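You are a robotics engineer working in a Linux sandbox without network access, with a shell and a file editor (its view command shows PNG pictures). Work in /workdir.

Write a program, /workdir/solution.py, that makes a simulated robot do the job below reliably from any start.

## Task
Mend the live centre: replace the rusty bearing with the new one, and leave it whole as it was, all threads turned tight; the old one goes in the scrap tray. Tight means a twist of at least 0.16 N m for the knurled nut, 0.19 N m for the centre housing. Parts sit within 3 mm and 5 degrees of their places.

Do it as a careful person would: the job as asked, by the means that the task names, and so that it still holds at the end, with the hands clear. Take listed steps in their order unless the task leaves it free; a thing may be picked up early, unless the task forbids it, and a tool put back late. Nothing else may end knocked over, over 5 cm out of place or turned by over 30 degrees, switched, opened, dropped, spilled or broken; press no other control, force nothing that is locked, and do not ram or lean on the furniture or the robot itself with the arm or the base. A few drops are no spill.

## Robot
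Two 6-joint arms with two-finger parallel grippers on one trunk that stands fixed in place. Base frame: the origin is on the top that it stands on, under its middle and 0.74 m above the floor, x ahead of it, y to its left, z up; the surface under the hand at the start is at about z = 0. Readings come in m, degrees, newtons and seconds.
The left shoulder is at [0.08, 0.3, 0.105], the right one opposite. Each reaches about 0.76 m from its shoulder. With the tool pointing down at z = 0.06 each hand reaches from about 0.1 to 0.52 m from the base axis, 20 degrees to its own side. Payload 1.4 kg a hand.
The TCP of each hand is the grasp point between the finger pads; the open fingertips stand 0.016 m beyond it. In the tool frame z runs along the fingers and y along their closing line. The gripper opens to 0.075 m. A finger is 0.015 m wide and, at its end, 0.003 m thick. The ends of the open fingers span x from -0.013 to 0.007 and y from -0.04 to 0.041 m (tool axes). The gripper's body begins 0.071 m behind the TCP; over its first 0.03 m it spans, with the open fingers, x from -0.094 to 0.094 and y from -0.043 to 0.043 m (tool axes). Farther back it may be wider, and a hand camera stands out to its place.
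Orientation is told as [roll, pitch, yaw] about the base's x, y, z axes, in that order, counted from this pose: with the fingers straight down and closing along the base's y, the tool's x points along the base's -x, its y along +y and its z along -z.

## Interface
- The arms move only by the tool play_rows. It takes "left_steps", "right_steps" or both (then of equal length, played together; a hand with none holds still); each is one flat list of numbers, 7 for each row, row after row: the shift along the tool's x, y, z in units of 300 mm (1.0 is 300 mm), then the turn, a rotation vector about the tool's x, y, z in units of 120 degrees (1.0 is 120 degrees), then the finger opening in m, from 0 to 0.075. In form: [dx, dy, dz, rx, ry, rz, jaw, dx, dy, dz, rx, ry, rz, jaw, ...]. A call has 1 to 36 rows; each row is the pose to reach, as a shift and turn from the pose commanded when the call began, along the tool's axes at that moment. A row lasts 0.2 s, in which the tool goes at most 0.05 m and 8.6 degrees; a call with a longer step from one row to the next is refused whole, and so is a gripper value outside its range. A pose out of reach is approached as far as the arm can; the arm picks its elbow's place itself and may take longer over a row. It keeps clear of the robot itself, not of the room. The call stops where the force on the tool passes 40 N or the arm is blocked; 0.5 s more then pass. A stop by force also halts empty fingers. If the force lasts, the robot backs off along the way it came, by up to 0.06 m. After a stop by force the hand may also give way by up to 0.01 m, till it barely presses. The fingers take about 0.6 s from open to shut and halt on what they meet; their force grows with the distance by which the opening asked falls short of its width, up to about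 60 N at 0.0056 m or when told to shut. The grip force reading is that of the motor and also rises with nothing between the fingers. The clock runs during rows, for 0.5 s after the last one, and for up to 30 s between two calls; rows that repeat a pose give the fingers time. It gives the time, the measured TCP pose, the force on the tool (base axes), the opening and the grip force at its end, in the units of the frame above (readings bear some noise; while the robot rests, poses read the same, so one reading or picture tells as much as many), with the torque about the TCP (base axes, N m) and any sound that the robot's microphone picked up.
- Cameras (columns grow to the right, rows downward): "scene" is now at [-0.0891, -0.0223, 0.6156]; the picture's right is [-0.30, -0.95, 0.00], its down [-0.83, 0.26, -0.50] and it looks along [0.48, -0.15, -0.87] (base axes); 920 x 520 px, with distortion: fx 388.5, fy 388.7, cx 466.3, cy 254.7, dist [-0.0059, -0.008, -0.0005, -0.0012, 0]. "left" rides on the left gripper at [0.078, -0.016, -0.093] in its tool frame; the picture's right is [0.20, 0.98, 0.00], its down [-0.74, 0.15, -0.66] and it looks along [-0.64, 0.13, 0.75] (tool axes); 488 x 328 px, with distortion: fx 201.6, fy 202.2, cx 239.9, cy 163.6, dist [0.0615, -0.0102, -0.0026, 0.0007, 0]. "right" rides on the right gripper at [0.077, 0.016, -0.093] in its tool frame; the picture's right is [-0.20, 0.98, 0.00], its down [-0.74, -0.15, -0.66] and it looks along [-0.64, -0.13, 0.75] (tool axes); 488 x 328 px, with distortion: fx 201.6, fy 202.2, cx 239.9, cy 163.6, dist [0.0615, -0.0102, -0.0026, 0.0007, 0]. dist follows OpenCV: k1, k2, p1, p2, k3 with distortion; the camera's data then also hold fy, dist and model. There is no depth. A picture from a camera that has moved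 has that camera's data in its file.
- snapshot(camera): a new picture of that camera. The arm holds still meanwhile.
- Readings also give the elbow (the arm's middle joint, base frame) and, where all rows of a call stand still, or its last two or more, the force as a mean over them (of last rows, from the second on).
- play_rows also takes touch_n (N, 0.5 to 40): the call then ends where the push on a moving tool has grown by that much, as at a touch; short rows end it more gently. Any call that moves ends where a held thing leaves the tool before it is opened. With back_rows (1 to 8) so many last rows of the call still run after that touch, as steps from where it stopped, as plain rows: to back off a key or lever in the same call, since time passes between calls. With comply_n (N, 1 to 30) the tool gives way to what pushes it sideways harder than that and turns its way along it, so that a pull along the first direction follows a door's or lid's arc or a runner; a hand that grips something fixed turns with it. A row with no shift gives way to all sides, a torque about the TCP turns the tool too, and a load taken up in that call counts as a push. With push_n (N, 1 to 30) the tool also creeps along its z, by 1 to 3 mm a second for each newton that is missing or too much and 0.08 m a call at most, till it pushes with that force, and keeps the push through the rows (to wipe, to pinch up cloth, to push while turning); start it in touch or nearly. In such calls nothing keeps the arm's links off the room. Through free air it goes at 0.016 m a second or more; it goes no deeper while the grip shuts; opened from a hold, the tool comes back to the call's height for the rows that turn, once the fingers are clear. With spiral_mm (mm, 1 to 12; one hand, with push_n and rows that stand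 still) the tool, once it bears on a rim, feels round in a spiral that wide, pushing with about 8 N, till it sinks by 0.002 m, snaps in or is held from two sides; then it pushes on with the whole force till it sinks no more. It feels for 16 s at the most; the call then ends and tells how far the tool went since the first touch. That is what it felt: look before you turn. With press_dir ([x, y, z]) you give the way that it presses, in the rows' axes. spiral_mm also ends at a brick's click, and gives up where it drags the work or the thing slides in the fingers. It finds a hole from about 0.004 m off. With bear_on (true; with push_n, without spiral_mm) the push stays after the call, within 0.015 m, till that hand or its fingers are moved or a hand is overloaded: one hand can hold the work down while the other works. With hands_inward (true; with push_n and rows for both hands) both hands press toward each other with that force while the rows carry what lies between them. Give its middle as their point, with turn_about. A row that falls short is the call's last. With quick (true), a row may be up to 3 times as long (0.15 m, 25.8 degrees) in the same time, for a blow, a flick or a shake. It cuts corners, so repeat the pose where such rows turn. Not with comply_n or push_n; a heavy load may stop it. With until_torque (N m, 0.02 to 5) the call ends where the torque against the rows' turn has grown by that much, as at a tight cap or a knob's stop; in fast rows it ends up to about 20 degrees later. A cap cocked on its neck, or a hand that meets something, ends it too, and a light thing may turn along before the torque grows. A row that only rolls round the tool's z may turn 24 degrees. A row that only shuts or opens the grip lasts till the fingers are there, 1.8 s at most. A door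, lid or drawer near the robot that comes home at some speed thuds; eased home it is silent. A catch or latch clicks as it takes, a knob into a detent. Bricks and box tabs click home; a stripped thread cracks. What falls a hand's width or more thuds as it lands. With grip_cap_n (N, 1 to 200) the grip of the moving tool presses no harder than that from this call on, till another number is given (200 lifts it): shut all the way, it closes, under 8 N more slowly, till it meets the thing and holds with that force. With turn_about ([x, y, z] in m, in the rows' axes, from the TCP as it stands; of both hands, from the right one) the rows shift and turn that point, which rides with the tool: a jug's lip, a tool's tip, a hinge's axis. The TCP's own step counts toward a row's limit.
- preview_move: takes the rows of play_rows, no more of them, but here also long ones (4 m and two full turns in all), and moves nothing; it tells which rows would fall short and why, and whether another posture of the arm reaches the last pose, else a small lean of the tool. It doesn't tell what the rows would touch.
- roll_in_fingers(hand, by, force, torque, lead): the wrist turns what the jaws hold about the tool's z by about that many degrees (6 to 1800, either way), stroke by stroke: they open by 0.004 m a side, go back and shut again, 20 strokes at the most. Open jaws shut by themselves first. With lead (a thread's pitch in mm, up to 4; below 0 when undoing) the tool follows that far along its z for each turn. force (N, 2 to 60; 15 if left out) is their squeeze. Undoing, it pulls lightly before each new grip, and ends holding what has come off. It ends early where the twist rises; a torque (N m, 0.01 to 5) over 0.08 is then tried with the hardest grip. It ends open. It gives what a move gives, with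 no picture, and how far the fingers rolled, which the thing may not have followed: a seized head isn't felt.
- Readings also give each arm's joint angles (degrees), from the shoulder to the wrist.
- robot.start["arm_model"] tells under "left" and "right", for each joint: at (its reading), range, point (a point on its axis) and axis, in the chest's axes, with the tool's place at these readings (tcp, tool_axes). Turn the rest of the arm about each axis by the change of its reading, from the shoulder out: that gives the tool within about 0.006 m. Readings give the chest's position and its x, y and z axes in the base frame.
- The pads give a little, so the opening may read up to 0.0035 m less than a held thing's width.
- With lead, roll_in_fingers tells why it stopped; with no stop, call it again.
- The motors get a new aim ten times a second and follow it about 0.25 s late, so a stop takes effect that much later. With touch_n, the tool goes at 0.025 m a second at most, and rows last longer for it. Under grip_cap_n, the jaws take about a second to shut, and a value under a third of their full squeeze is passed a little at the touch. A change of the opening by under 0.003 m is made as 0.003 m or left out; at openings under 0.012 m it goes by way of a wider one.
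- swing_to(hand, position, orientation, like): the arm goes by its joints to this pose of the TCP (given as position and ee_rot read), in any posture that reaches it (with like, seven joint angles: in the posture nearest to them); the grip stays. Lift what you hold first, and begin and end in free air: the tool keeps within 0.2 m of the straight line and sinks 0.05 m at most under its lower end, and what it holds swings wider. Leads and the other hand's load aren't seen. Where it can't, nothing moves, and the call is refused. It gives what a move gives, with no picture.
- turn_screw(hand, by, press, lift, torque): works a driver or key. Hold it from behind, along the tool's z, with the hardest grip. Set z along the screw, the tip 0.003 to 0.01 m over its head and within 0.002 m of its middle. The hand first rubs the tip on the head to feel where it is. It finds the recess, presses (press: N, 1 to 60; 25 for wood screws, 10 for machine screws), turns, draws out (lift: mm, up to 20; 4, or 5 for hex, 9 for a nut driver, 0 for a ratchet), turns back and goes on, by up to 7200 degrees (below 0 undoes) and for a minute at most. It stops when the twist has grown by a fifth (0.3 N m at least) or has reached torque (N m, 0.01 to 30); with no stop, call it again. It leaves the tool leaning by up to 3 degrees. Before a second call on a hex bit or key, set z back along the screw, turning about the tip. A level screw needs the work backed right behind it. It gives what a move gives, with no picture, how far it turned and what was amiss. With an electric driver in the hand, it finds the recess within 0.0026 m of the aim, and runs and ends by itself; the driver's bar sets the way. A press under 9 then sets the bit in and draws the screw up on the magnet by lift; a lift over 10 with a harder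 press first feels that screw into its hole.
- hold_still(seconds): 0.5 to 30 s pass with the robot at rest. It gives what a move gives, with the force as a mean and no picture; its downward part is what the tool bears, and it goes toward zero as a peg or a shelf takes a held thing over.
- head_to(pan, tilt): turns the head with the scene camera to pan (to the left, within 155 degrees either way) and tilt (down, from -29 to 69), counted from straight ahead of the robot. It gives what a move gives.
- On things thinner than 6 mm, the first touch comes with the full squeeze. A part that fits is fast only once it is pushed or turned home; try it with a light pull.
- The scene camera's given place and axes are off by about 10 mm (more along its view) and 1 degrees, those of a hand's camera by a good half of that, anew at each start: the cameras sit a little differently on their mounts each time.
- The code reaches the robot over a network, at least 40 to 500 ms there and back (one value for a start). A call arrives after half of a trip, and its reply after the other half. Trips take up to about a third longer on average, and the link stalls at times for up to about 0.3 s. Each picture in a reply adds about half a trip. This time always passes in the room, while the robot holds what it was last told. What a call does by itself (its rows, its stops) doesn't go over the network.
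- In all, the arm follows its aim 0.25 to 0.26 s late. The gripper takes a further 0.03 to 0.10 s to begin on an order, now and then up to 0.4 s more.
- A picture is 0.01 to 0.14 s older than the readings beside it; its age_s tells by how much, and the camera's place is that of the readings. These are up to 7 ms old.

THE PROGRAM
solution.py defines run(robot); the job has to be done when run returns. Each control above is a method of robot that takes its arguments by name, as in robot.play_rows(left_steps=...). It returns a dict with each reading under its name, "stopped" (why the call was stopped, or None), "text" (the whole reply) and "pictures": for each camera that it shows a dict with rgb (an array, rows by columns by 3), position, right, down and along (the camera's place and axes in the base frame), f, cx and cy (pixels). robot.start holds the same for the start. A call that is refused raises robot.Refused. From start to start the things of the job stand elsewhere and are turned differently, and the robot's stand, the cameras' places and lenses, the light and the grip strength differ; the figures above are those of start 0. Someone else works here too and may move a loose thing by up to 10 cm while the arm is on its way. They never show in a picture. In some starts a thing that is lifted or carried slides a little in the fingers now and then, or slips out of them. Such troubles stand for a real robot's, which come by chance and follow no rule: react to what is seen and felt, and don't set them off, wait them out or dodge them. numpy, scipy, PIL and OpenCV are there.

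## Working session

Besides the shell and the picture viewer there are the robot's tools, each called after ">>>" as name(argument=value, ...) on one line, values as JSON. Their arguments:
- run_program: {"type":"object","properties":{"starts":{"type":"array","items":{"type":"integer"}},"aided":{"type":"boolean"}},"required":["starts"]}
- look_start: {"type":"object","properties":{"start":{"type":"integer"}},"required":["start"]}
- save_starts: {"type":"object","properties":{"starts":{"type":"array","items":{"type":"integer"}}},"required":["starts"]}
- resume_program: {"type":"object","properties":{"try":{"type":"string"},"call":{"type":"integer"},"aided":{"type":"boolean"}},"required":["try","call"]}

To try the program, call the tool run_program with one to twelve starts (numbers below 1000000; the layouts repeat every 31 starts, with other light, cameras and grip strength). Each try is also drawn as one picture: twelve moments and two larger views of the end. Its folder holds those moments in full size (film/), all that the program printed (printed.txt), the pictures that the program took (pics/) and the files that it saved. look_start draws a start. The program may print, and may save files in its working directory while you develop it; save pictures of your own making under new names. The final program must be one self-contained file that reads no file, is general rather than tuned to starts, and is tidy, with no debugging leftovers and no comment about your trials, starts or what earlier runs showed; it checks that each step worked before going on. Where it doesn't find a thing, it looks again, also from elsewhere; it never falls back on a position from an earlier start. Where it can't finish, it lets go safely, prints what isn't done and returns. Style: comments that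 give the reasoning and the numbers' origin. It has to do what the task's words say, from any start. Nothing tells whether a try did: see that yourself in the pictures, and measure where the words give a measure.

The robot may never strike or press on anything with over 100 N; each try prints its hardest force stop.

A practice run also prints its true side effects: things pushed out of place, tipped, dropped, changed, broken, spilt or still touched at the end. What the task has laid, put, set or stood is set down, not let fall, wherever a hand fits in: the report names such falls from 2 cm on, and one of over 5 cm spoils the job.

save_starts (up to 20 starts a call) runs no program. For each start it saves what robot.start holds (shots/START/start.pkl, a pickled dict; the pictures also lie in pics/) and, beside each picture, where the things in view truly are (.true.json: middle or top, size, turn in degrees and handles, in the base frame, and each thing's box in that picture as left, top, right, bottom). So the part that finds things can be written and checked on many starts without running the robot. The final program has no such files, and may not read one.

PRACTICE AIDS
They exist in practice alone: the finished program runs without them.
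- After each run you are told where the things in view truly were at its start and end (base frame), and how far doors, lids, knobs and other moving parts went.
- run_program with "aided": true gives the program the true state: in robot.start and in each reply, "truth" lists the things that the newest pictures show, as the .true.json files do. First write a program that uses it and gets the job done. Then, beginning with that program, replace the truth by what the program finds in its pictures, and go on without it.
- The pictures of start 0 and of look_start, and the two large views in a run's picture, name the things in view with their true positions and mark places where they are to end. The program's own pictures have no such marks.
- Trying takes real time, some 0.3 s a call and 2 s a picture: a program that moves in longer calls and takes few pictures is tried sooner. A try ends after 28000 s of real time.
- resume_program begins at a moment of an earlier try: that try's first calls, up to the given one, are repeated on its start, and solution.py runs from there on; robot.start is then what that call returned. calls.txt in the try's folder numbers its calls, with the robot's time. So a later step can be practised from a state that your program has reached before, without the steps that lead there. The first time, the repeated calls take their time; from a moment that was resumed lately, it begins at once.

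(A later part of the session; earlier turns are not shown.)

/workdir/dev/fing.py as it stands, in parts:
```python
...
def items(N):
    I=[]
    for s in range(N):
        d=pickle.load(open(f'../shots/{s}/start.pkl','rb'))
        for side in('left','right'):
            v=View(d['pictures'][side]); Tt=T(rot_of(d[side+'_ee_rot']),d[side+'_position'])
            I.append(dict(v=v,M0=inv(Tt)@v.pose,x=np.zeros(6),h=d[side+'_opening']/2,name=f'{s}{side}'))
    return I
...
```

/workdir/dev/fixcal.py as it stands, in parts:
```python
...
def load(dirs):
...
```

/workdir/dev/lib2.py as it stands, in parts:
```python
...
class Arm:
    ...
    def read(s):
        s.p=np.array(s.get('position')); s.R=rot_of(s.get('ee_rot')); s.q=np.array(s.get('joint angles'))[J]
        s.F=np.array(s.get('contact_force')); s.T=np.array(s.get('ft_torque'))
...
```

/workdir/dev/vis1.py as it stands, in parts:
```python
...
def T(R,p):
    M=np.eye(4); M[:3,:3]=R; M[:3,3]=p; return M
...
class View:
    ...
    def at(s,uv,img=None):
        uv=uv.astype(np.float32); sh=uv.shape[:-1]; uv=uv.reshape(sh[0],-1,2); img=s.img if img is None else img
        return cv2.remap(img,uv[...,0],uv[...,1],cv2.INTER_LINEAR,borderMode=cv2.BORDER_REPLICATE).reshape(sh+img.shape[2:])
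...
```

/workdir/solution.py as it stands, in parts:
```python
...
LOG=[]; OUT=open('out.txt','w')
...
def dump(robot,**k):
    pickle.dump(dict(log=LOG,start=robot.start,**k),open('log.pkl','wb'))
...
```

View /tmp/a.png

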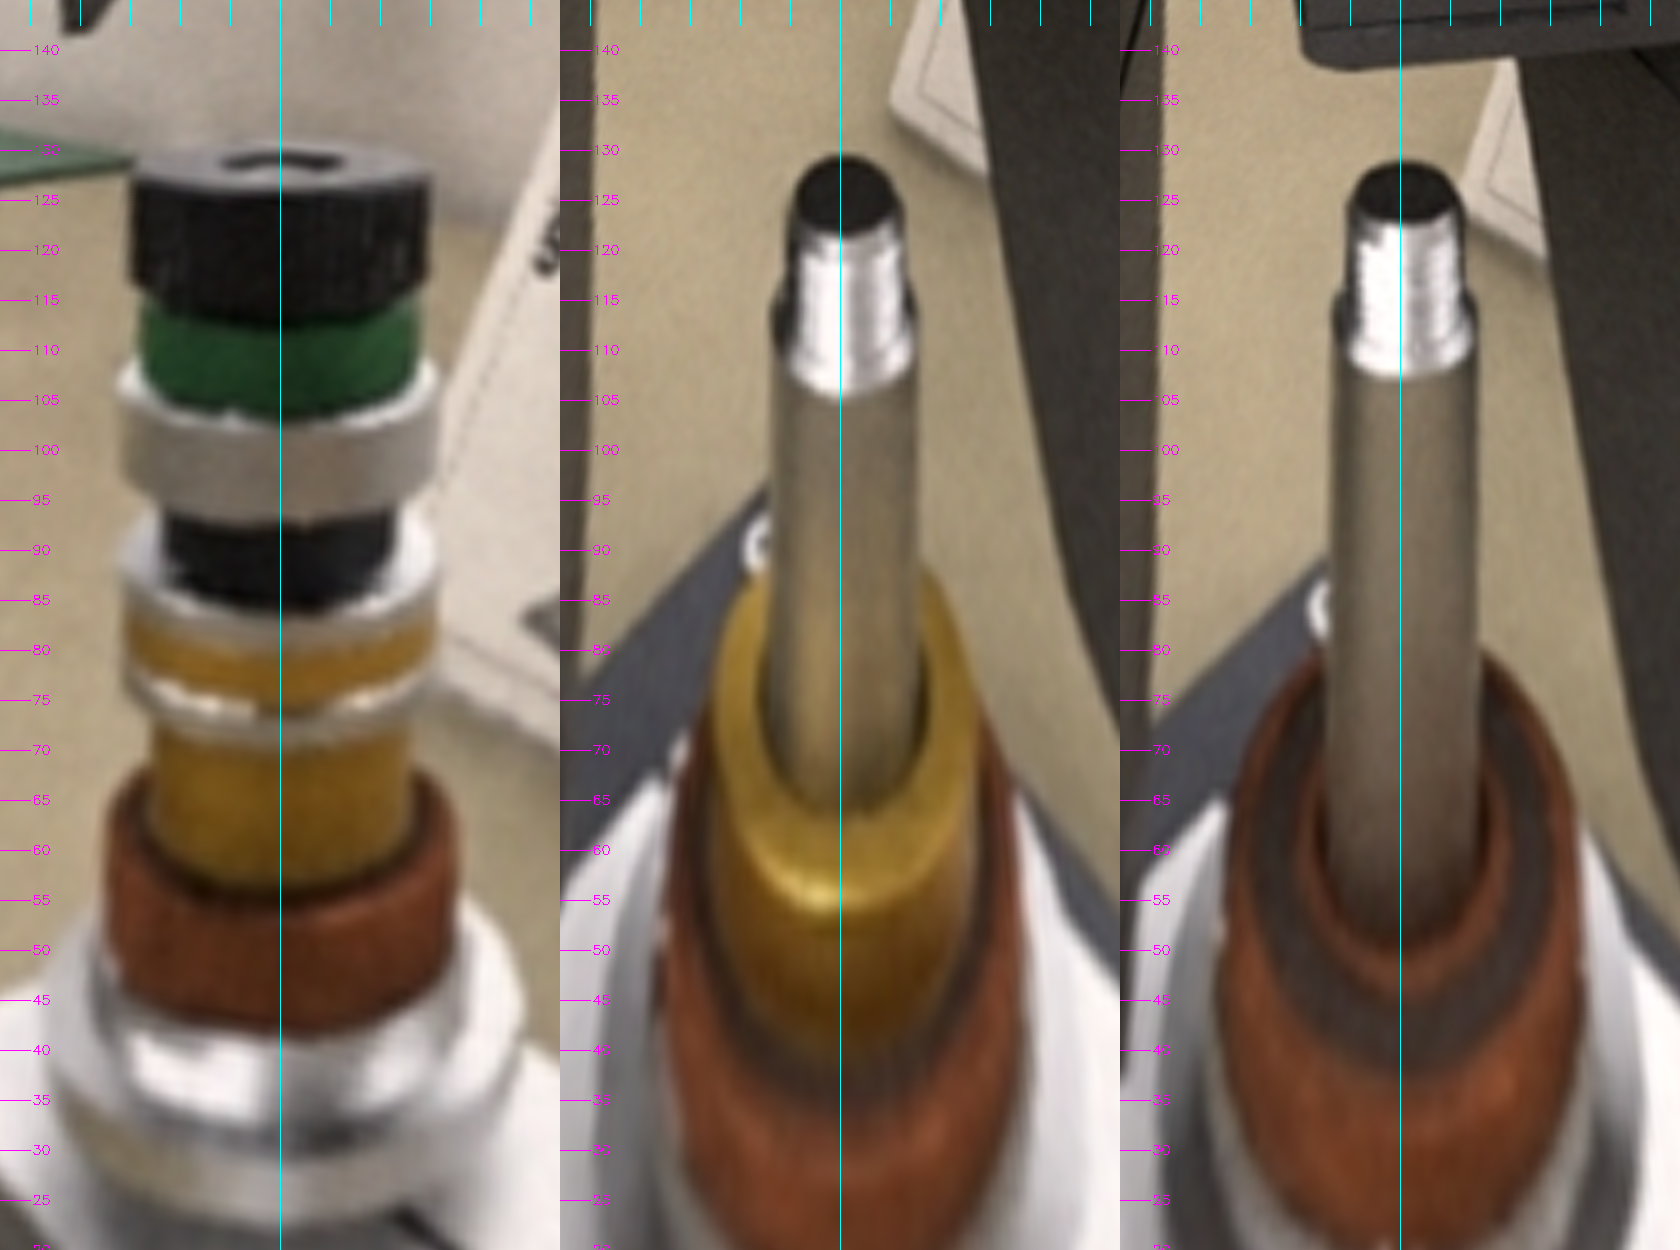

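```bash
cd /workdir; python3 - <<'E'
import pickle,numpy as np
np.set_printoptions(precision=5,suppress=True,linewidth=160)
for s in (0,7):
    d=pickle.load(open(f'shots/{s}/start.pkl','rb'))
    for side in ('right','left')[:2 if s==0 else 1]:
        m=d['arm_model'][side]; print(s,side,d['chest position'])
        for k,v in m.items(): print(k,np.array(v).tolist())
print([k for k in d])
for s in range(0,31):
    d=pickle.load(open(f'shots/{s}/start.pkl','rb'))
    print(s,d['left_position'],d['left_ee_rot'],d['right_position'],d['right_ee_rot'],d['head pan, tilt'],d['chest position'])
E
grep -h -i -A3 "preview" runs/*/printed.txt runs/*/out.txt | head -20; cat dev/e4.py | head -60
```

```text
0 right [-0.0002, -0.0, 0.1049]
at [-36.26, 0.66, 0.0, 103.96, 75.59, 89.33, -35.14]
range [[-148.0, 173.0], [-88.0, 118.0], [0.0, 0.0], [2.0, 175.0], [-88.0, 88.0], [2.0, 178.0], [-118.0, 118.0]]
point [[0.06, -0.3, -0.0409], [0.0761, -0.3118, 0.0], [0.0761, -0.3118, 0.0], [0.0786, -0.3136, 0.264], [0.282, -0.4628, 0.2603], [0.3136, -0.486, 0.1861], [0.2819, -0.4622, 0.151]]
axis [[0.0, 0.0, 1.0], [0.5914, 0.8064, 0.0], [0.0, 0.0, 0.0], [0.5914, 0.8064, 0.0], [0.5914, 0.8064, 0.0], [-0.8064, 0.5914, 0.0036], [0.0041, 0.0116, -0.9999]]
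slides [False, False, False, False, False, False, False]
tcp [0.2384, -0.4598, 0.0198]
tool_axes [[-0.9998, 0.0195, -0.0038], [0.0194, 0.9997, 0.0117], [0.0041, 0.0116, -0.9999]]
0 left [-0.0002, -0.0, 0.1049]
at [0.63, 24.85, 0.0, 75.73, 79.38, 89.08, 1.11]
range [[-148.0, 173.0], [-88.0, 118.0], [0.0, 0.0], [2.0, 175.0], [-88.0, 88.0], [2.0, 178.0], [-118.0, 118.0]]
point [[0.06, 0.3, -0.0409], [0.08, 0.2998, 0.0], [0.08, 0.2998, 0.0], [0.1909, 0.2985, 0.2396], [0.4428, 0.2958, 0.2536], [0.4823, 0.2954, 0.1796], [0.4428, 0.2953, 0.1443]]
axis [[0.0, 0.0, -1.0], [0.0109, 0.9999, 0.0], [0.0, 0.0, 0.0], [0.0109, 0.9999, 0.0], [0.0109, 0.9999, 0.0], [0.9999, -0.0109, 0.0008], [-0.0006, 0.016, 0.9999]]
slides [False, False, False, False, False, False, False]
tcp [0.3989, 0.2928, 0.0133]
tool_axes [[-1.0, -0.0084, -0.0004], [-0.0084, 0.9998, -0.016], [0.0006, -0.016, -0.9999]]
7 right [0.0, 0.0001, 0.105]
at [0.62, 25.68, 0.0, 73.67, 81.23, 88.94, 0.98]
range [[-148.0, 173.0], [-88.0, 118.0], [0.0, 0.0], [2.0, 175.0], [-88.0, 88.0], [2.0, 178.0], [-118.0, 118.0]]
point [[0.06, -0.3, -0.0409], [0.08, -0.2998, 0.0], [0.08, -0.2998, 0.0], [0.1944, -0.2985, 0.238], [0.4459, -0.2958, 0.2574], [0.4846, -0.2954, 0.183], [0.4447, -0.2952, 0.1481]]
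axis [[0.0, 0.0, 1.0], [-0.0109, 0.9999, 0.0], [0.0, 0.0, 0.0], [-0.0109, 0.9999, 0.0], [-0.0109, 0.9999, 0.0], [-0.9999, -0.0109, 0.0102], [-0.0104, 0.0184, -0.9998]]
slides [False, False, False, False, False, False, False]
tcp [0.3994, -0.2925, 0.0176]
tool_axes [[-0.9999, 0.0062, 0.0105], [0.0064, 0.9998, 0.0183], [-0.0104, 0.0184, -0.9998]]
['stopped', 'text', 'clock', 'left_position', 'left_ee_rot', 'left_contact_force', 'left_ft_torque', 'left_opening', 'left_grip_force', 'left_joint angles', 'left_elbow', 'right_position', 'right_ee_rot', 'right_contact_force', 'right_ft_torque', 'right_opening', 'right_grip_force', 'right_joint angles', 'right_elbow', 'chest position', 'chest axes', 'head pan, tilt', 'pictures', 'arm_model']
0 [0.3989, 0.2929, 0.1183] [-0.9, 0.0, 0.5] [0.2383, -0.4597, 0.1249] [0.7, -0.2, -1.1] [-17.4, 59.9] [-0.0002, -0.0, 0.1049]
1 [0.3069, 0.2925, 0.118] [-1.3, -0.1, 0.4] [0.4006, -0.2924, 0.1222] [1.1, 0.2, -0.5] [1.7, 63.6] [-0.0001, -0.0001, 0.1051]
2 [0.3958, 0.2916, 0.1177] [-1.2, 0.7, 0.3] [0.2378, -0.4614, 0.1248] [0.3, 0.0, -1.3] [-12.5, 50.3] [0.0, -0.0, 0.1051]
3 [0.3992, 0.2917, 0.1239] [-1.3, 0.0, 0.4] [0.3089, -0.2937, 0.125] [1.0, -0.3, -0.3] [-9.5, 52.9] [-0.0, -0.0002, 0.105]
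4 [0.3001, 0.239, 0.1185] [-1.1, -0.1, -1.1] [0.399, -0.2933, 0.1227] [0.8, 0.6, -0.3] [-41.8, 54.4] [0.0001, -0.0, 0.1051]
5 [0.399, 0.293, 0.1183] [-1.0, -0.1, 0.4] [0.3078, -0.2935, 0.1247] [1.0, 0.1, -0.4] [-48.9, 57.7] [-0.0001, -0.0001, 0.1051]
6 [0.3005, 0.2384, 0.1164] [-1.4, -0.3, -1.1] [0.4003, -0.2924, 0.1225] [1.1, 0.2, -0.4] [-33.1, 56.6] [0.0, -0.0002, 0.105]
7 [0.3001, 0.24, 0.125] [-1.3, 0.1, -0.9] [0.3994, -0.2925, 0.1226] [1.0, 0.6, -0.4] [-40.3, 49.2] [0.0, 0.0001, 0.105]
8 [0.3085, 0.292, 0.1251] [-1.4, -0.4, 0.4] [0.3997, -0.2922, 0.1225] [1.0, 0.4, -0.3] [-5.7, 56.9] [-0.0, -0.0, 0.105]
9 [0.4003, 0.2918, 0.1184] [-1.3, -0.4, 0.4] [0.3992, -0.2921, 0.1247] [1.2, 0.1, -0.5] [-15.8, 55.8] [0.0, 0.0, 0.1049]
10 [0.3994, 0.2914, 0.1174] [-1.2, 0.0, 0.4] [0.2939, -0.3733, 0.124] [1.1, 1.1, -0.7] [-41.9, 59.4] [-0.0001, 0.0001, 0.105]
11 [0.397, 0.2916, 0.1189] [-1.3, 0.3, 0.5] [0.3078, -0.2933, 0.125] [1.1, 0.1, -0.4] [-42.3, 61.6] [-0.0, 0.0, 0.1049]
12 [0.3997, 0.2921, 0.1183] [-1.2, -0.2, 0.4] [0.3083, -0.2931, 0.125] [1.1, -0.1, -0.5] [-20.6, 67.6] [0.0001, -0.0, 0.1051]
13 [0.3981, 0.2927, 0.1164] [-1.1, 0.2, 0.6] [0.3074, -0.2929, 0.1295] [1.0, -0.9, -0.3] [-35.5, 48.8] [-0.0001, 0.0001, 0.1049]
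14 [0.3002, 0.2415, 0.1247] [-1.2, -0.2, -0.3] [0.4007, -0.2914, 0.1221] [1.3, 0.2, -0.4] [-29.5, 62.7] [0.0, -0.0, 0.1051]
15 [0.3985, 0.2923, 0.1216] [-1.0, 0.0, 0.4] [0.3068, -0.2935, 0.1269] [1.0, -0.2, -0.3] [-41.7, 66.0] [0.0001, -0.0, 0.105]
16 [0.2995, 0.2417, 0.1443] [-1.0, 0.4, -0.3] [0.3996, -0.2925, 0.1224] [1.2, 0.4, -0.4] [-12.9, 59.7] [0.0001, -0.0, 0.105]
17 [0.3993, 0.2921, 0.1208] [-1.2, 0.0, 0.4] [0.3073, -0.2936, 0.1254] [1.1, 0.1, 0.9] [-51.5, 58.6] [-0.0001, 0.0001, 0.1051]
18 [0.407, 0.2942, 0.1053] [-1.1, -0.3, -1.2] [0.3995, -0.2926, 0.1221] [1.1, 0.5, -0.6] [-29.3, 65.9] [0.0001, 0.0001, 0.1048]
19 [0.2986, 0.2419, 0.1161] [-1.1, 0.3, -0.3] [0.4011, -0.293, 0.1231] [1.0, 0.0, -0.5] [-34.4, 65.2] [0.0001, 0.0, 0.1051]
20 [0.3071, 0.2916, 0.1163] [-1.4, -0.2, 0.5] [0.4015, -0.2929, 0.1232] [1.0, 0.0, -0.5] [25.4, 53.2] [-0.0001, 0.0002, 0.1048]
21 [0.3064, 0.2918, 0.1232] [-1.4, -0.2, 0.2] [0.3984, -0.2924, 0.1275] [1.2, 0.4, -0.6] [-12.5, 67.6] [0.0, 0.0, 0.105]
22 [0.3066, 0.2929, 0.1258] [-1.1, 0.2, 0.4] [0.4003, -0.2942, 0.1229] [0.9, 0.2, 0.6] [-3.4, 55.5] [0.0, 0.0, 0.1049]
23 [0.3996, 0.2923, 0.1177] [-1.0, -0.2, 0.4] [0.3071, -0.2932, 0.1246] [1.1, 0.3, -0.6] [-65.4, 55.1] [0.0001, 0.0001, 0.1052]
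24 [0.3992, 0.2926, 0.118] [-1.2, 0.0, 0.3] [0.2951, -0.3737, 0.1247] [0.9, -0.3, -1.1] [-7.3, 60.1] [-0.0, -0.0, 0.1051]
25 [0.3993, 0.2926, 0.1163] [-1.1, -0.2, 0.4] [0.4001, -0.2932, 0.1227] [0.9, 0.3, 0.2] [-21.1, 60.4] [-0.0, -0.0001, 0.1048]
26 [0.3981, 0.2927, 0.1148] [-1.1, 0.1, 0.4] [0.3989, -0.2923, 0.1223] [1.2, 0.6, -0.4] [-10.0, 63.3] [0.0, -0.0001, 0.105]
27 [0.3959, 0.2931, 0.1243] [-0.9, 0.5, 0.5] [0.3088, -0.2935, 0.1243] [1.0, -0.1, -0.4] [-36.3, 56.3] [-0.0001, 0.0001, 0.1051]
28 [0.3083, 0.2934, 0.1441] [-0.9, -0.1, 0.4] [0.4005, -0.2932, 0.1225] [0.9, 0.2, -0.4] [-2.3, 64.4] [-0.0001, 0.0001, 0.105]
29 [0.4009, 0.292, 0.1181] [-1.3, -0.3, 0.6] [0.4005, -0.2929, 0.1227] [1.1, 0.2, -0.4] [-39.8, 60.3] [0.0001, -0.0, 0.105]
30 [0.2992, 0.2405, 0.1217] [-0.9, 0.2, -0.7] [0.3979, -0.2918, 0.1269] [1.3, 1.0, -0.3] [-33.3, 66.2] [-0.0001, -0.0, 0.1051]
def run(robot):
    try: main(robot)
    finally: dump(robot)
def main(robot):
    a=Arm(robot,'right')
    H=np.array([0.1905,-0.1125,0]); az=55.6; u=rz(az)[:,0]
    a.swing(a.p*[1,1,0]+UP*0.24,tool(0,30))
    a.swing(H-u*0.03+UP*0.235,tool(az,30))
    a.line(H+UP*0.165,tool(az,8)); a.settle(H+UP*0.165,tool(az,8)); a.snap()
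    z=0.165; A=80
    def arc(y0,y1,z0,z1,n,**kw):
        return a.follow([(H+UP*(z0+(z1-z0)*t),tool(az+y0+(y1-y0)*t,8)) for t in np.r_[np.arange(1,n)/n,1-.3/n,1]],learn=False,**kw)
    arc(0,-A,z,z,4,jaw=0.05)
    for i in range(8):
        a.grip(0.0,grip_cap_n=200)
        if i==0:
            for k in range(4): arc(-A+3*k,-A+3*k+3,z,z,1,hold=1,tag='break')
            arc(-A+12,A,z,z+0.0007,8,tag='turn')
        else: arc(-A,A,z,z+0.0007,8,tag='turn')
        z+=0.0007
        a.grip(0.05)
        if i in(0,4,7): a.snap()
        arc(A,-A if i<7 else 0,z,z,8,tag='back')
    R=tool(az,35); a.line(H+UP*0.168,R); a.settle(H+UP*0.168,R); a.snap()
    a.grip(0.0); a.wait(0.5); a.snap()
    a.line(H+UP*0.19,R,step=0.01); a.snap()
    a.line(H+UP*0.23,R,step=0.01); a.snap()
    a.line(H+UP*0.27,R,step=0.01); a.wait(0.5); a.snap()
    robot.head_to(pan=-15,tilt=60); a.snap('scene')
```

```bash
cd /workdir; cat > dev/kin2.py <<'E'
import numpy as np, pickle, time, cv2
from scipy.spatial.transform import Rotation as Rot
UP=np.array([0,0,1.]); R0=np.diag([-1.,1,-1]); J=[0,1,3,4,5,6]
def rotm(seq,*a): return Rot.from_euler(seq,np.stack(np.broadcast_arrays(*a),-1),degrees=True).as_matrix()
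def tool(yaw,tilt=0): return rotm('ZY',yaw,-np.asarray(tilt))@R0
def eul_of(R): return Rot.from_matrix(R@R0).as_euler('xyz',degrees=True)
def rot_of(e): return Rot.from_euler('xyz',e,degrees=True).as_matrix()@R0
sind=lambda a:np.sin(np.radians(a)); cosd=lambda a:np.cos(np.radians(a))
class Chain:
    def __init__(s,m,chest):
        P=np.array(m['point'])[J]+chest; A=np.array(m['axis'])[J]; s.sign=np.ones(6); s.sign[[0,4,5]]=A[0,2]
        s.rng=np.sort(s.plain(np.array(m['range'])[J].T),0); at=s.plain(np.array(m['at'])[J])
        s.base=np.r_[P[0,:2],P[1,2]]; s.out=np.linalg.norm(P[1]-s.base); W=P[5]+A[5]*((P[4]-P[5])@A[5])
        s.L=np.linalg.norm([P[2]-P[1],P[3]-P[2],W-P[3]],axis=1); s.crook=at[1]+at[2]-np.degrees(np.arccos((P[3,2]-P[2,2])/s.L[1]))
        s.hand=np.array(m['tool_axes'])@(np.array(m['tcp'])+chest-W)
    def plain(s,q): return (q-[0,0,0,0,90,0])*s.sign+[0,0,0,0,90,0]
    def fk(s,q):
        q=np.asarray(q,float); lean=np.cumsum(q[...,1:4],-1)-[0,s.crook,0]; r=s.out+sind(lean)@s.L
        R=rotm('ZY',q[...,0],lean[...,2]-180)@rotm('XZ',90-q[...,4],-q[...,5])@R0
        return s.base+np.stack([r*cosd(q[...,0]),r*sind(q[...,0]),cosd(lean)@s.L],-1)+R@s.hand,R
    def ik(s,p,R):
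        W=p-R@s.hand-s.base; a=np.degrees(np.arctan2(W[...,1],W[...,0]))
        e=Rot.from_matrix(rotm('ZY',-a,0)@R@R0).as_euler('YXZ',degrees=True); t=e[...,0]+180
        r=np.hypot(W[...,0],W[...,1])-s.out-s.L[2]*sind(t); z=W[...,2]-s.L[2]*cosd(t)
        bend=np.degrees(np.arccos(np.clip((r*r+z*z-s.L[0]**2-s.L[1]**2)/(2*s.L[0]*s.L[1]),-1,1)))
        b=np.degrees(np.arctan2(r,z)-np.arctan2(s.L[1]*sind(bend),s.L[0]+s.L[1]*cosd(bend)))
        return np.stack([a,b,bend+s.crook,t-b-bend-s.crook,90-e[...,1],-e[...,2]],-1)
E
cat > /tmp/t.py <<'E'
import sys; sys.path.insert(0,'/workdir/dev')
from kin2 import *
np.set_printoptions(precision=4,suppress=True,linewidth=160)
for st in (0,7,9):
  d=pickle.load(open(f'/workdir/shots/{st}/start.pkl','rb'))
  for side in('left','right'):
    k=Chain(d['arm_model'][side],np.array(d['chest position'])); q=k.plain(np.array(d[side+'_joint angles'])[J]); p,R=k.fk(q)
    print(side,k.base,k.out,k.L,k.crook,k.hand,(p-d[side+'_position'])*1000,eul_of(R)-d[side+'_ee_rot'],k.ik(p,R)-q)
print(k.rng)
L=pickle.load(open('/workdir/runs/010_start2/log.pkl','rb'))['log']; d=pickle.load(open('/workdir/shots/2/start.pkl','rb')); k=Chain(d['arm_model']['right'],np.array(d['chest position']))
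Q=np.array([np.array(l['r']['right_joint angles'])[J] for l in L]); P=np.array([l['r']['right_position'] for l in L]); R=rot_of([l['r']['right_ee_rot'] for l in L])
print(np.abs(k.fk(Q)[0]-P).max(0)*1000, np.abs(k.ik(P,R)-Q).max(0), (k.ik(P,R)-Q).std(0))
E
python3 /tmp/t.py
cat > dev/e7.py <<'E'
def run(robot):
    S=robot.start; side='right'; k=Chain(S['arm_model'][side],np.array(S['chest position'])); out=open('out.txt','w'); LOG=[]
    q=k.plain(np.array(S[side+'_joint angles'])[J])
    def swing(p,R):
        q=k.ik(np.array(p),R); l=np.zeros(7); l[J]=k.plain(q)
        r=robot.swing_to(hand=side,position=[float(x) for x in p],orientation=[float(x) for x in eul_of(R)],like=[float(x) for x in l]); return q,r
    def rows(qc,P,R):
        cp,cR=k.fk(qc); return [float(x) for x in np.c_[(P-cp)@cR/0.3,Rot.from_matrix(cR.T@R).as_rotvec(degrees=True)/120,np.full(len(P),0.05)].ravel()]
    p,_=k.fk(q); qc,r=swing(p*[1,1,0]+UP*0.26,tool(q[0],35))
    az=-80; u=np.array([cosd(az),sind(az),0]); B=k.base*[1,1,0]
    qc,r=swing(B+u*0.23+UP*0.14,tool(az,0)); print('swing',r['clock'],r['text'],file=out)
    if abs(S['head pan, tilt'][0]+17.4)<0.2:
      for tilt in(0,10,20,35):
        for yaw in(0,30,60,85,110,-60):
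            zs=[0.016,0.045,0.07,0.1,0.13,0.155]; P=np.array([B+u*rr+UP*z for z in zs for rr in(0.3,0.06,0.3)])
            t=time.time(); r=robot.preview_move(right_steps=rows(qc,P,np.tile(tool(az+yaw,tilt),(len(P),1,1)))); print('PRE',tilt,yaw,round(time.time()-t,2),list(r),r['text'],file=out,flush=True)
      return
    rng=np.random.default_rng(0); q0=qc.copy(); t=np.zeros(6)
    def note(tag,r,Q): LOG.append((tag,r['clock'],np.array(Q),k.plain(np.array(r[side+'_joint angles'])[J]),r[side+'_position'],r[side+'_ee_rot'],r[side+'_contact_force'],r[side+'_ft_torque']))
    note('s',r,[qc])
    for i in range(46):
        if i<30:
            t=np.clip(t+rng.choice([-1,1],6)*rng.choice([0.2,0.5,1,2.2,3.],6),-4,4); Q=[q0+t]*(1+i%2)
        else:
            pp=B+u*rng.uniform(0.2,0.36)+UP*rng.uniform(0.06,0.14); q1=k.ik(pp,tool(az+rng.uniform(-30,30),0)); n=6
            Q=[qc+(q1-qc)*f for f in(np.arange(1,n+1)/n if i%2 else np.r_[0.15,0.4,0.65,0.85,0.96,1])]
        r=robot.play_rows(right_steps=rows(qc,*k.fk(np.array(Q))),quick=True); qc=Q[-1]; note('m',r,Q)
        if i%3==0 or i>=30: note('h',robot.hold_still(seconds=0.5),[qc])
        if i%9==0: note('h',robot.hold_still(seconds=2),[qc])
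    pickle.dump(LOG,open('fr.pkl','wb'))
E
cat dev/kin2.py dev/e7.py > solution.py
```

```text
left [0.0598 0.3    0.1049] 0.020000999975001245 [0.264  0.2523 0.074 ] 13.760907524030031 [ 0.044  -0.      0.1663] [-0.057   0.0586  0.2786] [-0.0018 -0.0827 -0.0001] [ 0.  0. -0.  0.  0.  0.]
right [ 0.0598 -0.3     0.1049] 0.019961212388028955 [0.264  0.2523 0.0741] 13.779660563837368 [0.044  0.     0.1663] [-0.354  -0.0354 -0.4975] [ 0.0452  0.043  -0.1029] [-0.  0.  0.  0.  0. -0.]
left [0.06   0.3001 0.105 ] 0.019984243793548965 [0.264  0.2522 0.0741] 13.780293542685811 [0.044  0.     0.1663] [0.0925 0.163  0.0443] [ 0.0033  0.0363 -0.0027] [-0.  0. -0.  0.  0. -0.]
right [ 0.06   -0.2999  0.105 ] 0.020000999975001255 [0.2641 0.2523 0.074 ] 13.76064686402934 [0.0439 0.     0.1663] [ 0.1395  0.138  -0.261 ] [0.0894 0.0191 0.0001] [-0.  0.  0.  0.  0. -0.]
left [0.06   0.3    0.1049] 0.02000224987345174 [0.2641 0.2522 0.074 ] 13.750168972940429 [ 0.044  -0.0001  0.1663] [ 0.335  -0.5528 -0.1721] [-0.0068  0.0227 -0.1002] [ 0.  0. -0.  0.  0.  0.]
right [ 0.06   -0.3     0.1049] 0.020000999975001255 [0.264  0.2522 0.074 ] 13.766575158059823 [ 0.044  -0.0001  0.1663] [ 0.0346 -0.108   0.4238] [-0.0002 -0.077   0.0002] [-0. -0.  0.  0.  0. -0.]
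[[-148.  -88.    2.  -88.    2. -118.]
 [ 173.  118.  175.   88.  178.  118.]]
[0.5524 0.5352 0.5588] [0.0939 0.1343 0.1373 0.1283 0.1101 0.1075] [0.0389 0.0481 0.0479 0.0437 0.0314 0.048 ]
```

>>> run_program(starts=[0,1,4,22], aided=true)

```text
start 0: the program ran to its end; ended at 4 s after 26 calls; force stops 0; side effects: none; picture: runs/011_start0/film.png
truly, at the start (base frame, m): new bearing middle [0.106, 0.034, 0.006], turned -109.0 degrees; centre housing middle [0.14, -0.16, 0.124], turned -90.0 degrees; scrap tray middle [0.15, -0.49, 0.013], turned -88.0 degrees; leaflet middle [0.352, -0.253, 0.133], turned -82.0 degrees
truly, at the end (base frame, m): new bearing middle [0.106, 0.034, 0.006], turned -109.0 degrees; centre housing middle [0.14, -0.16, 0.124], turned -90.0 degrees; scrap tray middle [0.15, -0.49, 0.013], turned -88.0 degrees; leaflet middle [0.352, -0.253, 0.133], turned -82.0 degrees

start 1: the program ran to its end; ended at 111 s after 80 calls; force stops 0; side effects: none; picture: runs/011_start1/film.png
truly, at the start (base frame, m): new bearing middle [0.225, 0.278, 0.006], turned 112.0 degrees; centre housing middle [0.19, 0.19, 0.124], turned -90.0 degrees; scrap top [0.2, -0.14, 0.004], turned -88.0 degrees; leaflet middle [0.468, 0.167, 0.133], turned -84.0 degrees; scrap tray middle [0.2, -0.14, 0.013], turned -88.0 degrees
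truly, at the end (base frame, m): new bearing middle [0.225, 0.278, 0.006], turned 112.0 degrees; centre housing middle [0.19, 0.19, 0.124], turned -90.0 degrees; scrap top [0.2, -0.14, 0.004], turned -88.0 degrees; white plug gauge middle [0.14, -0.67, 0.036], turned -90.0 degrees; orange plug gauge middle [0.08, -0.7, 0.036], turned -90.0 degrees; green plug gauge middle [0.14, -0.73, 0.036], turned -90.0 degrees; black plug gauge middle [0.08, -0.76, 0.036], turned -90.0 degrees; leaflet middle [0.468, 0.167, 0.133], turned -84.0 degrees; gauge block middle [0.252, -0.76, 0.014], turned -90.0 degrees; blue plug gauge middle [0.08, -0.82, 0.036], turned -90.0 degrees

start 4: the program ran to its end; ended at 118 s after 80 calls; force stops 0; side effects: none; picture: runs/011_start4/film.png
truly, at the start (base frame, m): new bearing middle [0.029, -0.181, 0.006], turned 107.0 degrees; centre housing middle [0.212, -0.156, 0.124], turned -45.0 degrees; scrap top [0.453, -0.382, 0.004], turned -43.0 degrees; scrap tray middle [0.453, -0.382, 0.013], turned -43.0 degrees; leaflet middle [0.449, -0.003, 0.133], turned -39.0 degrees
truly, at the end (base frame, m): new bearing middle [0.029, -0.181, 0.006], turned 107.0 degrees; centre housing middle [0.212, -0.156, 0.124], turned -45.0 degrees; scrap top [0.453, -0.382, 0.004], turned -43.0 degrees; leaflet middle [0.449, -0.003, 0.133], turned -39.0 degrees; scrap tray middle [0.453, -0.382, 0.013], turned -43.0 degrees

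start 22: the program ran to its end; ended at 127 s after 80 calls; force stops 0; side effects: none; picture: runs/011_start22/film.png
truly, at the start (base frame, m): new bearing middle [0.137, 0.081, 0.006], turned -164.0 degrees; centre housing middle [0.19, 0.19, 0.124], turned -90.0 degrees; scrap top [0.2, -0.14, 0.004], turned -88.0 degrees; leaflet middle [0.438, 0.245, 0.133], turned -107.0 degrees; scrap tray middle [0.2, -0.14, 0.013], turned -88.0 degrees
truly, at the end (base frame, m): new bearing middle [0.137, 0.081, 0.006], turned -164.0 degrees; centre housing middle [0.19, 0.19, 0.124], turned -90.0 degrees; scrap top [0.2, -0.14, 0.004], turned -88.0 degrees; white plug gauge middle [0.14, -0.67, 0.036], turned -90.0 degrees; orange plug gauge middle [0.08, -0.7, 0.036], turned -90.0 degrees; leaflet middle [0.438, 0.245, 0.133], turned -107.0 degrees; green plug gauge middle [0.14, -0.73, 0.036], turned -90.0 degrees; black plug gauge middle [0.08, -0.76, 0.036], turned -90.0 degrees; gauge block middle [0.252, -0.76, 0.014], turned -90.0 degrees; blue plug gauge middle [0.08, -0.82, 0.036], turned -90.0 degrees
```

```bash
cd /workdir; grep PRE runs/011_start0/out.txt | head -1 | cut -c1-1200; grep -A2 "PRE 0 0 " runs/011_start0/out.txt | cut -c1-900 | tail -2; python3 - <<'E'
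import re
txt=open('runs/011_start0/out.txt').read().split('PRE ')[1:]
for t in txt:
    h=t.split()[:3]; m=re.findall(r'row (\d+): ([^;]*); short by ([\d.]+) m',t); d={int(a):(b,float(c)) for a,b,c in m}
    print(h,' '.join((f"{0.06+d[i][1]:.3f}{'B' if 'body' in d[i][0] else 'j' if 'joint' in d[i][0] else '?'}" if i in d else '  -   ') for i in (2,5,8,11,14,17)), [i for i in d if i%3!=2])
E
python3 - <<'E'
import pickle,numpy as np
np.set_printoptions(precision=2,suppress=True,linewidth=200,floatmode='fixed',sign=' ')
L=pickle.load(open('/workdir/runs/011_start22/fr.pkl','rb')); last=L[0]
for l in L[:30]+L[-24:]:
    print(l[0],l[1],len(l[2]),'dc',l[2][-1]-last[2][-1],'dq',l[3]-last[3],'lag',l[2][-1]-l[3]); last=l
E
```

```text
PRE 0 0 1.84 ['stopped', 'text', 'right hand would fall short', 'truth', 'pictures'] right hand would fall short: row 2, 3, 5, 6, 8, 9, 11, 14, 17 (row 2: the arm would meet the robot's body; short by 0.102 m and 0.0 degrees; another posture of the arm reaches the last pose)
PRE 0 30 1.69 ['stopped', 'text', 'right hand would fall short', 'truth', 'pictures'] right hand would fall short: row 2, 3, 5, 6, 8, 9, 11, 14, 17, 18 (row 2: the arm would meet the robot's body; short by 0.098 m and 0.0 degrees; another posture of the arm reaches the last pose)
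PRE 0 60 1.4 ['stopped', 'text', 'right hand would fall short', 'truth', 'pictures'] right hand would fall short: row 2, 3, 5, 6, 8, 9, 11, 14, 17, 18 (row 2: the arm would meet the robot's body; short by 0.084 m and 0.0 degrees; another posture of the arm reaches the last pose)
['0', '0', '1.84'] 0.162B   -      -      -      -      -    []
['0', '30', '1.69'] 0.158B   -      -      -      -      -    []
['0', '60', '1.4'] 0.144B   -      -      -      -      -    []
['0', '85', '1.29'] 0.166B   -      -      -      -      -    []
['0', '110', '1.56'] 0.168B   -      -      -      -      -    []
['0', '-60', '1.87'] 0.162B   -      -      -      -      -    []
['10', '0', '3.12'] 0.183B   -      -      -      -      -    []
['10', '30', '2.83'] 0.169B   -      -      -      -      -    []
['10', '60', '1.75'] 0.156B   -      -      -      -      -    []
['10', '85', '1.87'] 0.168B   -      -      -      -      -    []
['10', '110', '1.49'] 0.168B   -      -      -      -      -    []
['10', '-60', '2.61'] 0.166B   -      -      -      -      -    []
['20', '0', '3.29'] 0.195B   -      -      -      -      -    []
['20', '30', '3.05'] 0.176B   -      -      -      -      -    []
['20', '60', '1.63'] 0.165B   -      -      -      -      -    []
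['20', '85', '1.9'] 0.172B   -      -      -      -      -    []
['20', '110', '1.09'] 0.168B   -      -      -      -      -    []
['20', '-60', '1.62'] 0.172B   -      -      -      -      -    []
['35', '0', '5.81'] 0.249B   -      -      -      -      -    []
['35', '30', '1.35'] 0.240B   -      -      -      -      -    []
['35', '60', '0.97'] 0.179B   -      -      -      -      -    []
['35', '85', '1.04'] 0.175B   -      -      -      -      -    []
['35', '110', '1.32']   -      -      -      -      -      -    [1]
['35', '-60', '1.1'] 0.179B   -      -      -      -      -    []
s 3.2 1 dc [ 0.00  0.00  0.00  0.00  0.00  0.00] dq [ 0.00  0.00  0.00  0.00  0.00  0.00] lag [ 0.01  0.75  0.83  1.22 -0.50  0.61]
m 4.3 1 dc [ 0.20  0.20  0.20 -3.00 -2.20 -3.00] dq [ 0.00  0.00  0.10 -0.40 -1.60 -1.10] lag [ 0.21  0.95  0.93 -1.38 -1.10 -1.29]
h 5.8 1 dc [ 0.00  0.00  0.00  0.00  0.00  0.00] dq [ 0.00  0.00  0.10 -0.20 -0.20 -0.30] lag [ 0.21  0.95  0.83 -1.18 -0.90 -0.99]
h 8.7 1 dc [ 0.00  0.00  0.00  0.00  0.00  0.00] dq [ 0.00  0.10  0.00  0.00  0.00  0.00] lag [ 0.21  0.85  0.83 -1.18 -0.90 -0.99]
m 10.2 2 dc [ 1.00  3.00  0.50  3.00  2.20  0.20] dq [ 0.90  3.00  0.60  0.60  0.40 -0.10] lag [ 0.31  0.85  0.73  1.22  0.90 -0.69]
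m 11.3 1 dc [-3.00  0.20  0.20 -3.00  0.20  1.00] dq [-2.30  0.20  0.00 -0.40  0.30  0.00] lag [-0.39  0.85  0.93 -1.38  0.80  0.31]
m 12.6 2 dc [-0.20 -0.20 -0.20 -1.00 -1.00 -2.20] dq [-0.30  0.10  0.10 -1.40 -0.20 -1.20] lag [-0.29  0.55  0.63 -0.98  0.00 -0.69]
h 14.0 1 dc [ 0.00  0.00  0.00  0.00  0.00  0.00] dq [ 0.00  0.00  0.00  0.00  0.00  0.00] lag [-0.29  0.55  0.63 -0.98  0.00 -0.69]
m 15.1 1 dc [-2.00  0.80  0.50  0.00 -3.00  2.20] dq [-1.90  0.40  0.30  0.00 -1.70  0.50] lag [-0.39  0.95  0.83 -0.98 -1.30  1.01]
m 16.5 2 dc [ 1.00  0.00  2.80  0.00  0.50 -0.50] dq [ 0.30  0.10  2.90  0.00 -0.40  0.10] lag [ 0.31  0.85  0.73 -0.98 -0.40  0.41]
m 17.5 1 dc [-1.00 -0.50  0.00  1.00 -0.50  0.50] dq [-0.30  0.00  0.20  0.20  0.00  0.20] lag [-0.39  0.35  0.53 -0.18 -0.90  0.71]
h 18.9 1 dc [ 0.00  0.00  0.00  0.00  0.00  0.00] dq [ 0.00  0.00  0.00  0.00  0.00  0.00] lag [-0.39  0.35  0.53 -0.18 -0.90  0.71]
m 20.3 2 dc [ 0.50  0.50  0.00 -0.50  2.20 -2.20] dq [ 0.10  0.00  0.10 -0.10  0.30 -0.70] lag [ 0.01  0.85  0.43 -0.58  1.00 -0.79]
m 21.5 1 dc [-0.50 -0.50 -2.20  3.00 -0.20  0.20] dq [-0.10  0.00 -0.40  0.90  0.10  0.00] lag [-0.39  0.35 -1.37  1.52  0.70 -0.59]
m 22.9 2 dc [ 3.00 -2.20  2.20 -0.50  2.20 -0.20] dq [ 2.20 -0.40  0.00  0.40  1.80  0.00] lag [ 0.41 -1.45  0.83  0.62  1.10 -0.79]
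h 24.2 1 dc [ 0.00  0.00  0.00  0.00  0.00  0.00] dq [ 0.00  0.00  0.00  0.00  0.10  0.00] lag [ 0.41 -1.45  0.83  0.62  1.00 -0.79]
h 27.1 1 dc [ 0.00  0.00  0.00  0.00  0.00  0.00] dq [ 0.00  0.00  0.10  0.00  0.00 -0.10] lag [ 0.41 -1.45  0.73  0.62  1.00 -0.69]
m 28.2 1 dc [ 2.20 -1.00  0.00 -0.50  3.00  0.00] dq [ 2.10 -1.40  0.20 -0.20  2.60  0.00] lag [ 0.51 -1.05  0.53  0.32  1.40 -0.69]
m 29.6 2 dc [ 2.20 -0.20  0.00  2.20 -2.20  0.00] dq [ 2.20 -0.20  0.00  1.30  0.00  0.00] lag [ 0.51 -1.05  0.53  1.22 -0.80 -0.69]
m 30.7 1 dc [-0.20 -1.00 -3.00  2.20 -0.50  0.00] dq [ 0.10 -0.60 -1.40  2.00 -0.40  0.10] lag [ 0.21 -1.45 -1.07  1.42 -0.90 -0.79]
h 32.1 1 dc [ 0.00  0.00  0.00  0.00  0.00  0.00] dq [ 0.00  0.00 -0.10  0.40  0.00  0.00] lag [ 0.21 -1.45 -0.97  1.02 -0.90 -0.79]
m 33.4 2 dc [ 0.80  1.00 -1.00 -1.00  0.50  2.20] dq [ 0.50  0.00 -1.00 -0.10  0.00  0.40] lag [ 0.51 -0.45 -0.97  0.12 -0.40  1.01]
m 34.4 1 dc [-3.00 -3.00 -0.20  0.20  0.20  2.20] dq [-2.10 -2.30 -0.10 -0.10  0.00  2.00] lag [-0.39 -1.15 -1.07  0.42 -0.20  1.21]
m 35.8 2 dc [ 0.20  3.00  0.20  1.90  2.60 -3.00] dq [ 0.00  0.80  0.00  0.90  1.50 -0.70] lag [-0.19  1.05 -0.87  1.42  0.90 -1.09]
h 37.2 1 dc [ 0.00  0.00  0.00  0.00  0.00  0.00] dq [ 0.00  0.20  0.00  0.30  0.10  0.00] lag [-0.19  0.85 -0.87  1.12  0.80 -1.09]
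m 38.3 1 dc [-0.50 -3.00  0.50  0.00 -0.50  0.50] dq [-0.30 -0.80  0.00  0.00 -0.10  0.00] lag [-0.39 -1.35 -0.37  1.12  0.40 -0.59]
m 39.6 2 dc [ 1.00  1.00 -2.20  0.00  0.20 -1.90] dq [ 0.40 -0.10 -1.40  0.00  0.00 -1.60] lag [ 0.21 -0.25 -1.17  1.12  0.60 -0.89]
m 40.9 1 dc [ 1.00 -0.20  3.00  0.00 -0.50  0.20] dq [ 0.70  0.00  1.20  0.10 -0.10 -0.10] lag [ 0.51 -0.45  0.63  1.02  0.20 -0.59]
h 42.2 1 dc [ 0.00  0.00  0.00  0.00  0.00  0.00] dq [ 0.10  0.00  0.00  0.00  0.00  0.00] lag [ 0.41 -0.45  0.63  1.02  0.20 -0.59]
h 45.2 1 dc [ 0.00  0.00  0.00  0.00  0.00  0.00] dq [ 0.10  0.00  0.00  0.00  0.00  0.00] lag [ 0.31 -0.45  0.63  1.02  0.20 -0.59]
m 85.1 6 dc [ -0.58  16.73   0.19 -20.12  -3.20 -10.43] dq [  0.30  15.30   1.60 -17.70  -3.60 -12.10] lag [-0.56  0.98 -0.78 -1.40  0.60  1.08]
h 86.5 1 dc [ 0.00  0.00  0.00  0.00  0.00  0.00] dq [-0.10  0.00  0.00 -0.10  0.00  0.40] lag [-0.46  0.98 -0.78 -1.30  0.60  0.68]
m 88.6 6 dc [ -3.31  13.90 -30.08  16.18   0.00  23.86] dq [ -3.40  13.50 -29.70  13.70   0.00  23.20] lag [-0.37  1.38 -1.16  1.18  0.60  1.35]
h 90.0 1 dc [ 0.00  0.00  0.00  0.00  0.00  0.00] dq [-0.10  0.00 -0.10  0.20  0.00  0.30] lag [-0.27  1.38 -1.06  0.98  0.60  1.05]
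h 92.8 1 dc [ 0.00  0.00  0.00  0.00  0.00  0.00] dq [ 0.00  0.00 -0.10  0.00  0.00  0.00] lag [-0.27  1.38 -0.96  0.98  0.60  1.05]
m 94.9 6 dc [ -1.72 -28.89  34.90  -6.01   0.00   5.75] dq [ -1.80 -26.40  33.10  -3.40   0.00   5.30] lag [-0.20 -1.11  0.85 -1.64  0.60  1.50]
h 96.3 1 dc [ 0.00  0.00  0.00  0.00  0.00  0.00] dq [ 0.00  0.00  0.10 -0.60  0.10  0.60] lag [-0.20 -1.11  0.75 -1.04  0.50  0.90]
m 98.4 6 dc [  6.44  13.08 -13.38   0.30   0.00 -39.59] dq [  6.00  10.80 -11.40  -0.10   0.00 -37.10] lag [ 0.25  1.17 -1.24 -0.64  0.50 -1.60]
h 99.8 1 dc [ 0.00  0.00  0.00  0.00  0.00  0.00] dq [ 0.00  0.00  0.00  0.00  0.00 -0.50] lag [ 0.25  1.17 -1.24 -0.64  0.50 -1.10]
m 101.8 6 dc [ -1.03 -16.70  20.03  -3.34   0.00  12.07] dq [ -0.50 -14.20  17.90  -2.60  -0.10   9.60] lag [-0.28 -1.33  0.90 -1.37  0.60  1.38]
h 103.2 1 dc [ 0.00  0.00  0.00  0.00  0.00  0.00] dq [ 0.00  0.00  0.10 -0.30  0.00  0.30] lag [-0.28 -1.33  0.80 -1.07  0.60  1.08]
m 105.5 6 dc [-6.66  3.35 -1.19 -2.17  0.00 34.21] dq [-6.50  1.40 -0.10 -2.10  0.00 33.90] lag [-0.44  0.63 -0.29 -1.14  0.60  1.39]
h 106.9 1 dc [ 0.00  0.00  0.00  0.00  0.00  0.00] dq [ 0.00  0.00  0.00 -0.10  0.00  0.60] lag [-0.44  0.63 -0.29 -1.04  0.60  0.79]
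m 109.0 6 dc [  3.38  20.52 -18.78  -1.74   0.00 -16.55] dq [  2.70  20.30 -18.10  -1.80   0.10 -14.30] lag [ 0.24  0.85 -0.97 -0.97  0.50 -1.46]
h 110.4 1 dc [ 0.00  0.00  0.00  0.00  0.00  0.00] dq [ 0.00  0.00 -0.10  0.00  0.00 -0.60] lag [ 0.24  0.85 -0.87 -0.97  0.50 -0.86]
m 112.5 6 dc [  3.55   3.81 -12.37   8.56   0.00 -27.51] dq [  3.30   3.30 -11.90   6.10   0.00 -27.10] lag [ 0.49  1.36 -1.35  1.48  0.50 -1.27]
h 113.9 1 dc [ 0.00  0.00  0.00  0.00  0.00  0.00] dq [ 0.10  0.10  0.00  0.00  0.00 -0.40] lag [ 0.39  1.26 -1.35  1.48  0.50 -0.87]
m 116.1 6 dc [-5.42 -3.69 -2.91  6.59  0.00 41.70] dq [-4.50 -0.70 -3.10  6.70  0.00 38.60] lag [-0.53 -1.72 -1.15  1.38  0.50  2.23]
h 117.4 1 dc [ 0.00  0.00  0.00  0.00  0.00  0.00] dq [-0.10  0.00 -0.10  0.30  0.00  1.50] lag [-0.43 -1.72 -1.05  1.08  0.50  0.73]
m 119.5 6 dc [  6.40 -22.91  42.16 -19.25   0.00 -38.09] dq [  5.80 -23.10  40.10 -16.60   0.00 -35.80] lag [ 0.17 -1.53  1.01 -1.58  0.50 -1.56]
h 120.8 1 dc [ 0.00  0.00  0.00  0.00  0.00  0.00] dq [ 0.00  0.00  0.00 -0.40  0.00 -0.60] lag [ 0.17 -1.53  1.01 -1.18  0.50 -0.96]
m 123.0 6 dc [ -6.30  18.17 -28.27  10.09   0.00  36.02] dq [ -5.90  15.30 -25.80   7.40  -0.10  33.40] lag [-0.23  1.35 -1.46  1.51  0.60  1.66]
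h 124.4 1 dc [ 0.00  0.00  0.00  0.00  0.00  0.00] dq [ 0.00  0.20 -0.30  0.40  0.10  0.90] lag [-0.23  1.15 -1.16  1.11  0.50  0.76]
h 127.3 1 dc [ 0.00  0.00  0.00  0.00  0.00  0.00] dq [ 0.00  0.00 -0.10  0.10  0.00  0.00] lag [-0.23  1.15 -1.06  1.01  0.50  0.76]
```

```bash
cd /workdir; cat > dev/e8.py <<'E'
import re
def run(robot):
    S=robot.start; side='right'; k=Chain(S['arm_model'][side],np.array(S['chest position'])); out=open('out.txt','w'); LOG=[]
    q=k.plain(np.array(S[side+'_joint angles'])[J])
    def swing(p,R):
        q=k.ik(np.array(p),R); l=np.zeros(7); l[J]=k.plain(q)
        r=robot.swing_to(hand=side,position=[float(x) for x in p],orientation=[float(x) for x in eul_of(R)],like=[float(x) for x in l]); return q,r
    def rows(qc,P,R):
        cp,cR=k.fk(qc); return [float(x) for x in np.c_[(P-cp)@cR/0.3,Rot.from_matrix(cR.T@R).as_rotvec(degrees=True)/120,np.full(len(P),0.05)].ravel()]
    p,_=k.fk(q); qc,r=swing(p*[1,1,0]+UP*0.26,tool(q[0],35))
    az=-20; u=np.array([cosd(az),sind(az),0]); B=k.base*[1,1,0]
    qc,r=swing(B+u*0.26+UP*0.14,tool(az,0))
    def ask(P,R):
        t=robot.preview_move(right_steps=rows(qc,np.array(P),np.array(R)))['text']
        m=re.findall(r'row (\d+): ([^;]*); short by ([\d.]+) m',t); return m[0] if m else (0,t[:30],0)
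    if abs(S['head pan, tilt'][0]-1.7)<0.2:
      for tilt in(0,10,25,35):
        for yaw in(0,30,60,90):
            res=[]
            for z in(0.017,0.045,0.07,0.1,0.135):
                m=ask([B+u*0.3+UP*z,B+u*0.06+UP*z],[tool(az+yaw,tilt)]*2); res.append(f"{m[0]}:{0.06+float(m[2]):.3f}{'B' if 'body' in m[1] else m[1][:7]}"); LOG.append((tilt,yaw,z,m))
            print(tilt,yaw,*res,file=out,flush=True)
    else:
      for a2 in (101.3,90,80):
        v=np.array([cosd(a2),sind(a2),0]); w=np.array([cosd(45),sind(45),0])
        for yaw in(0,-60,-90,90):
            res=[]
            for z in(0.017,0.06,0.14):
                m=ask([B+w*0.22+UP*z,B+v*0.18+UP*0.14*(0)+UP*z,B+v*0.33+UP*z],[tool(45+yaw,0),tool(a2+yaw,0),tool(a2+yaw,0)]); res.append(f"{m[0]}:{0.33-float(m[2]):.3f}{'B' if 'body' in m[1] else m[1][:7]}")
            print(a2,yaw,*res,file=out,flush=True)
      print(robot.head_to(pan=0,tilt=69)['text'],file=out); robot.snapshot(camera='scene')
    pickle.dump(LOG,open('pre.pkl','wb'))
E
cat dev/kin2.py dev/e8.py > solution.py
```

```text
(no output)
```

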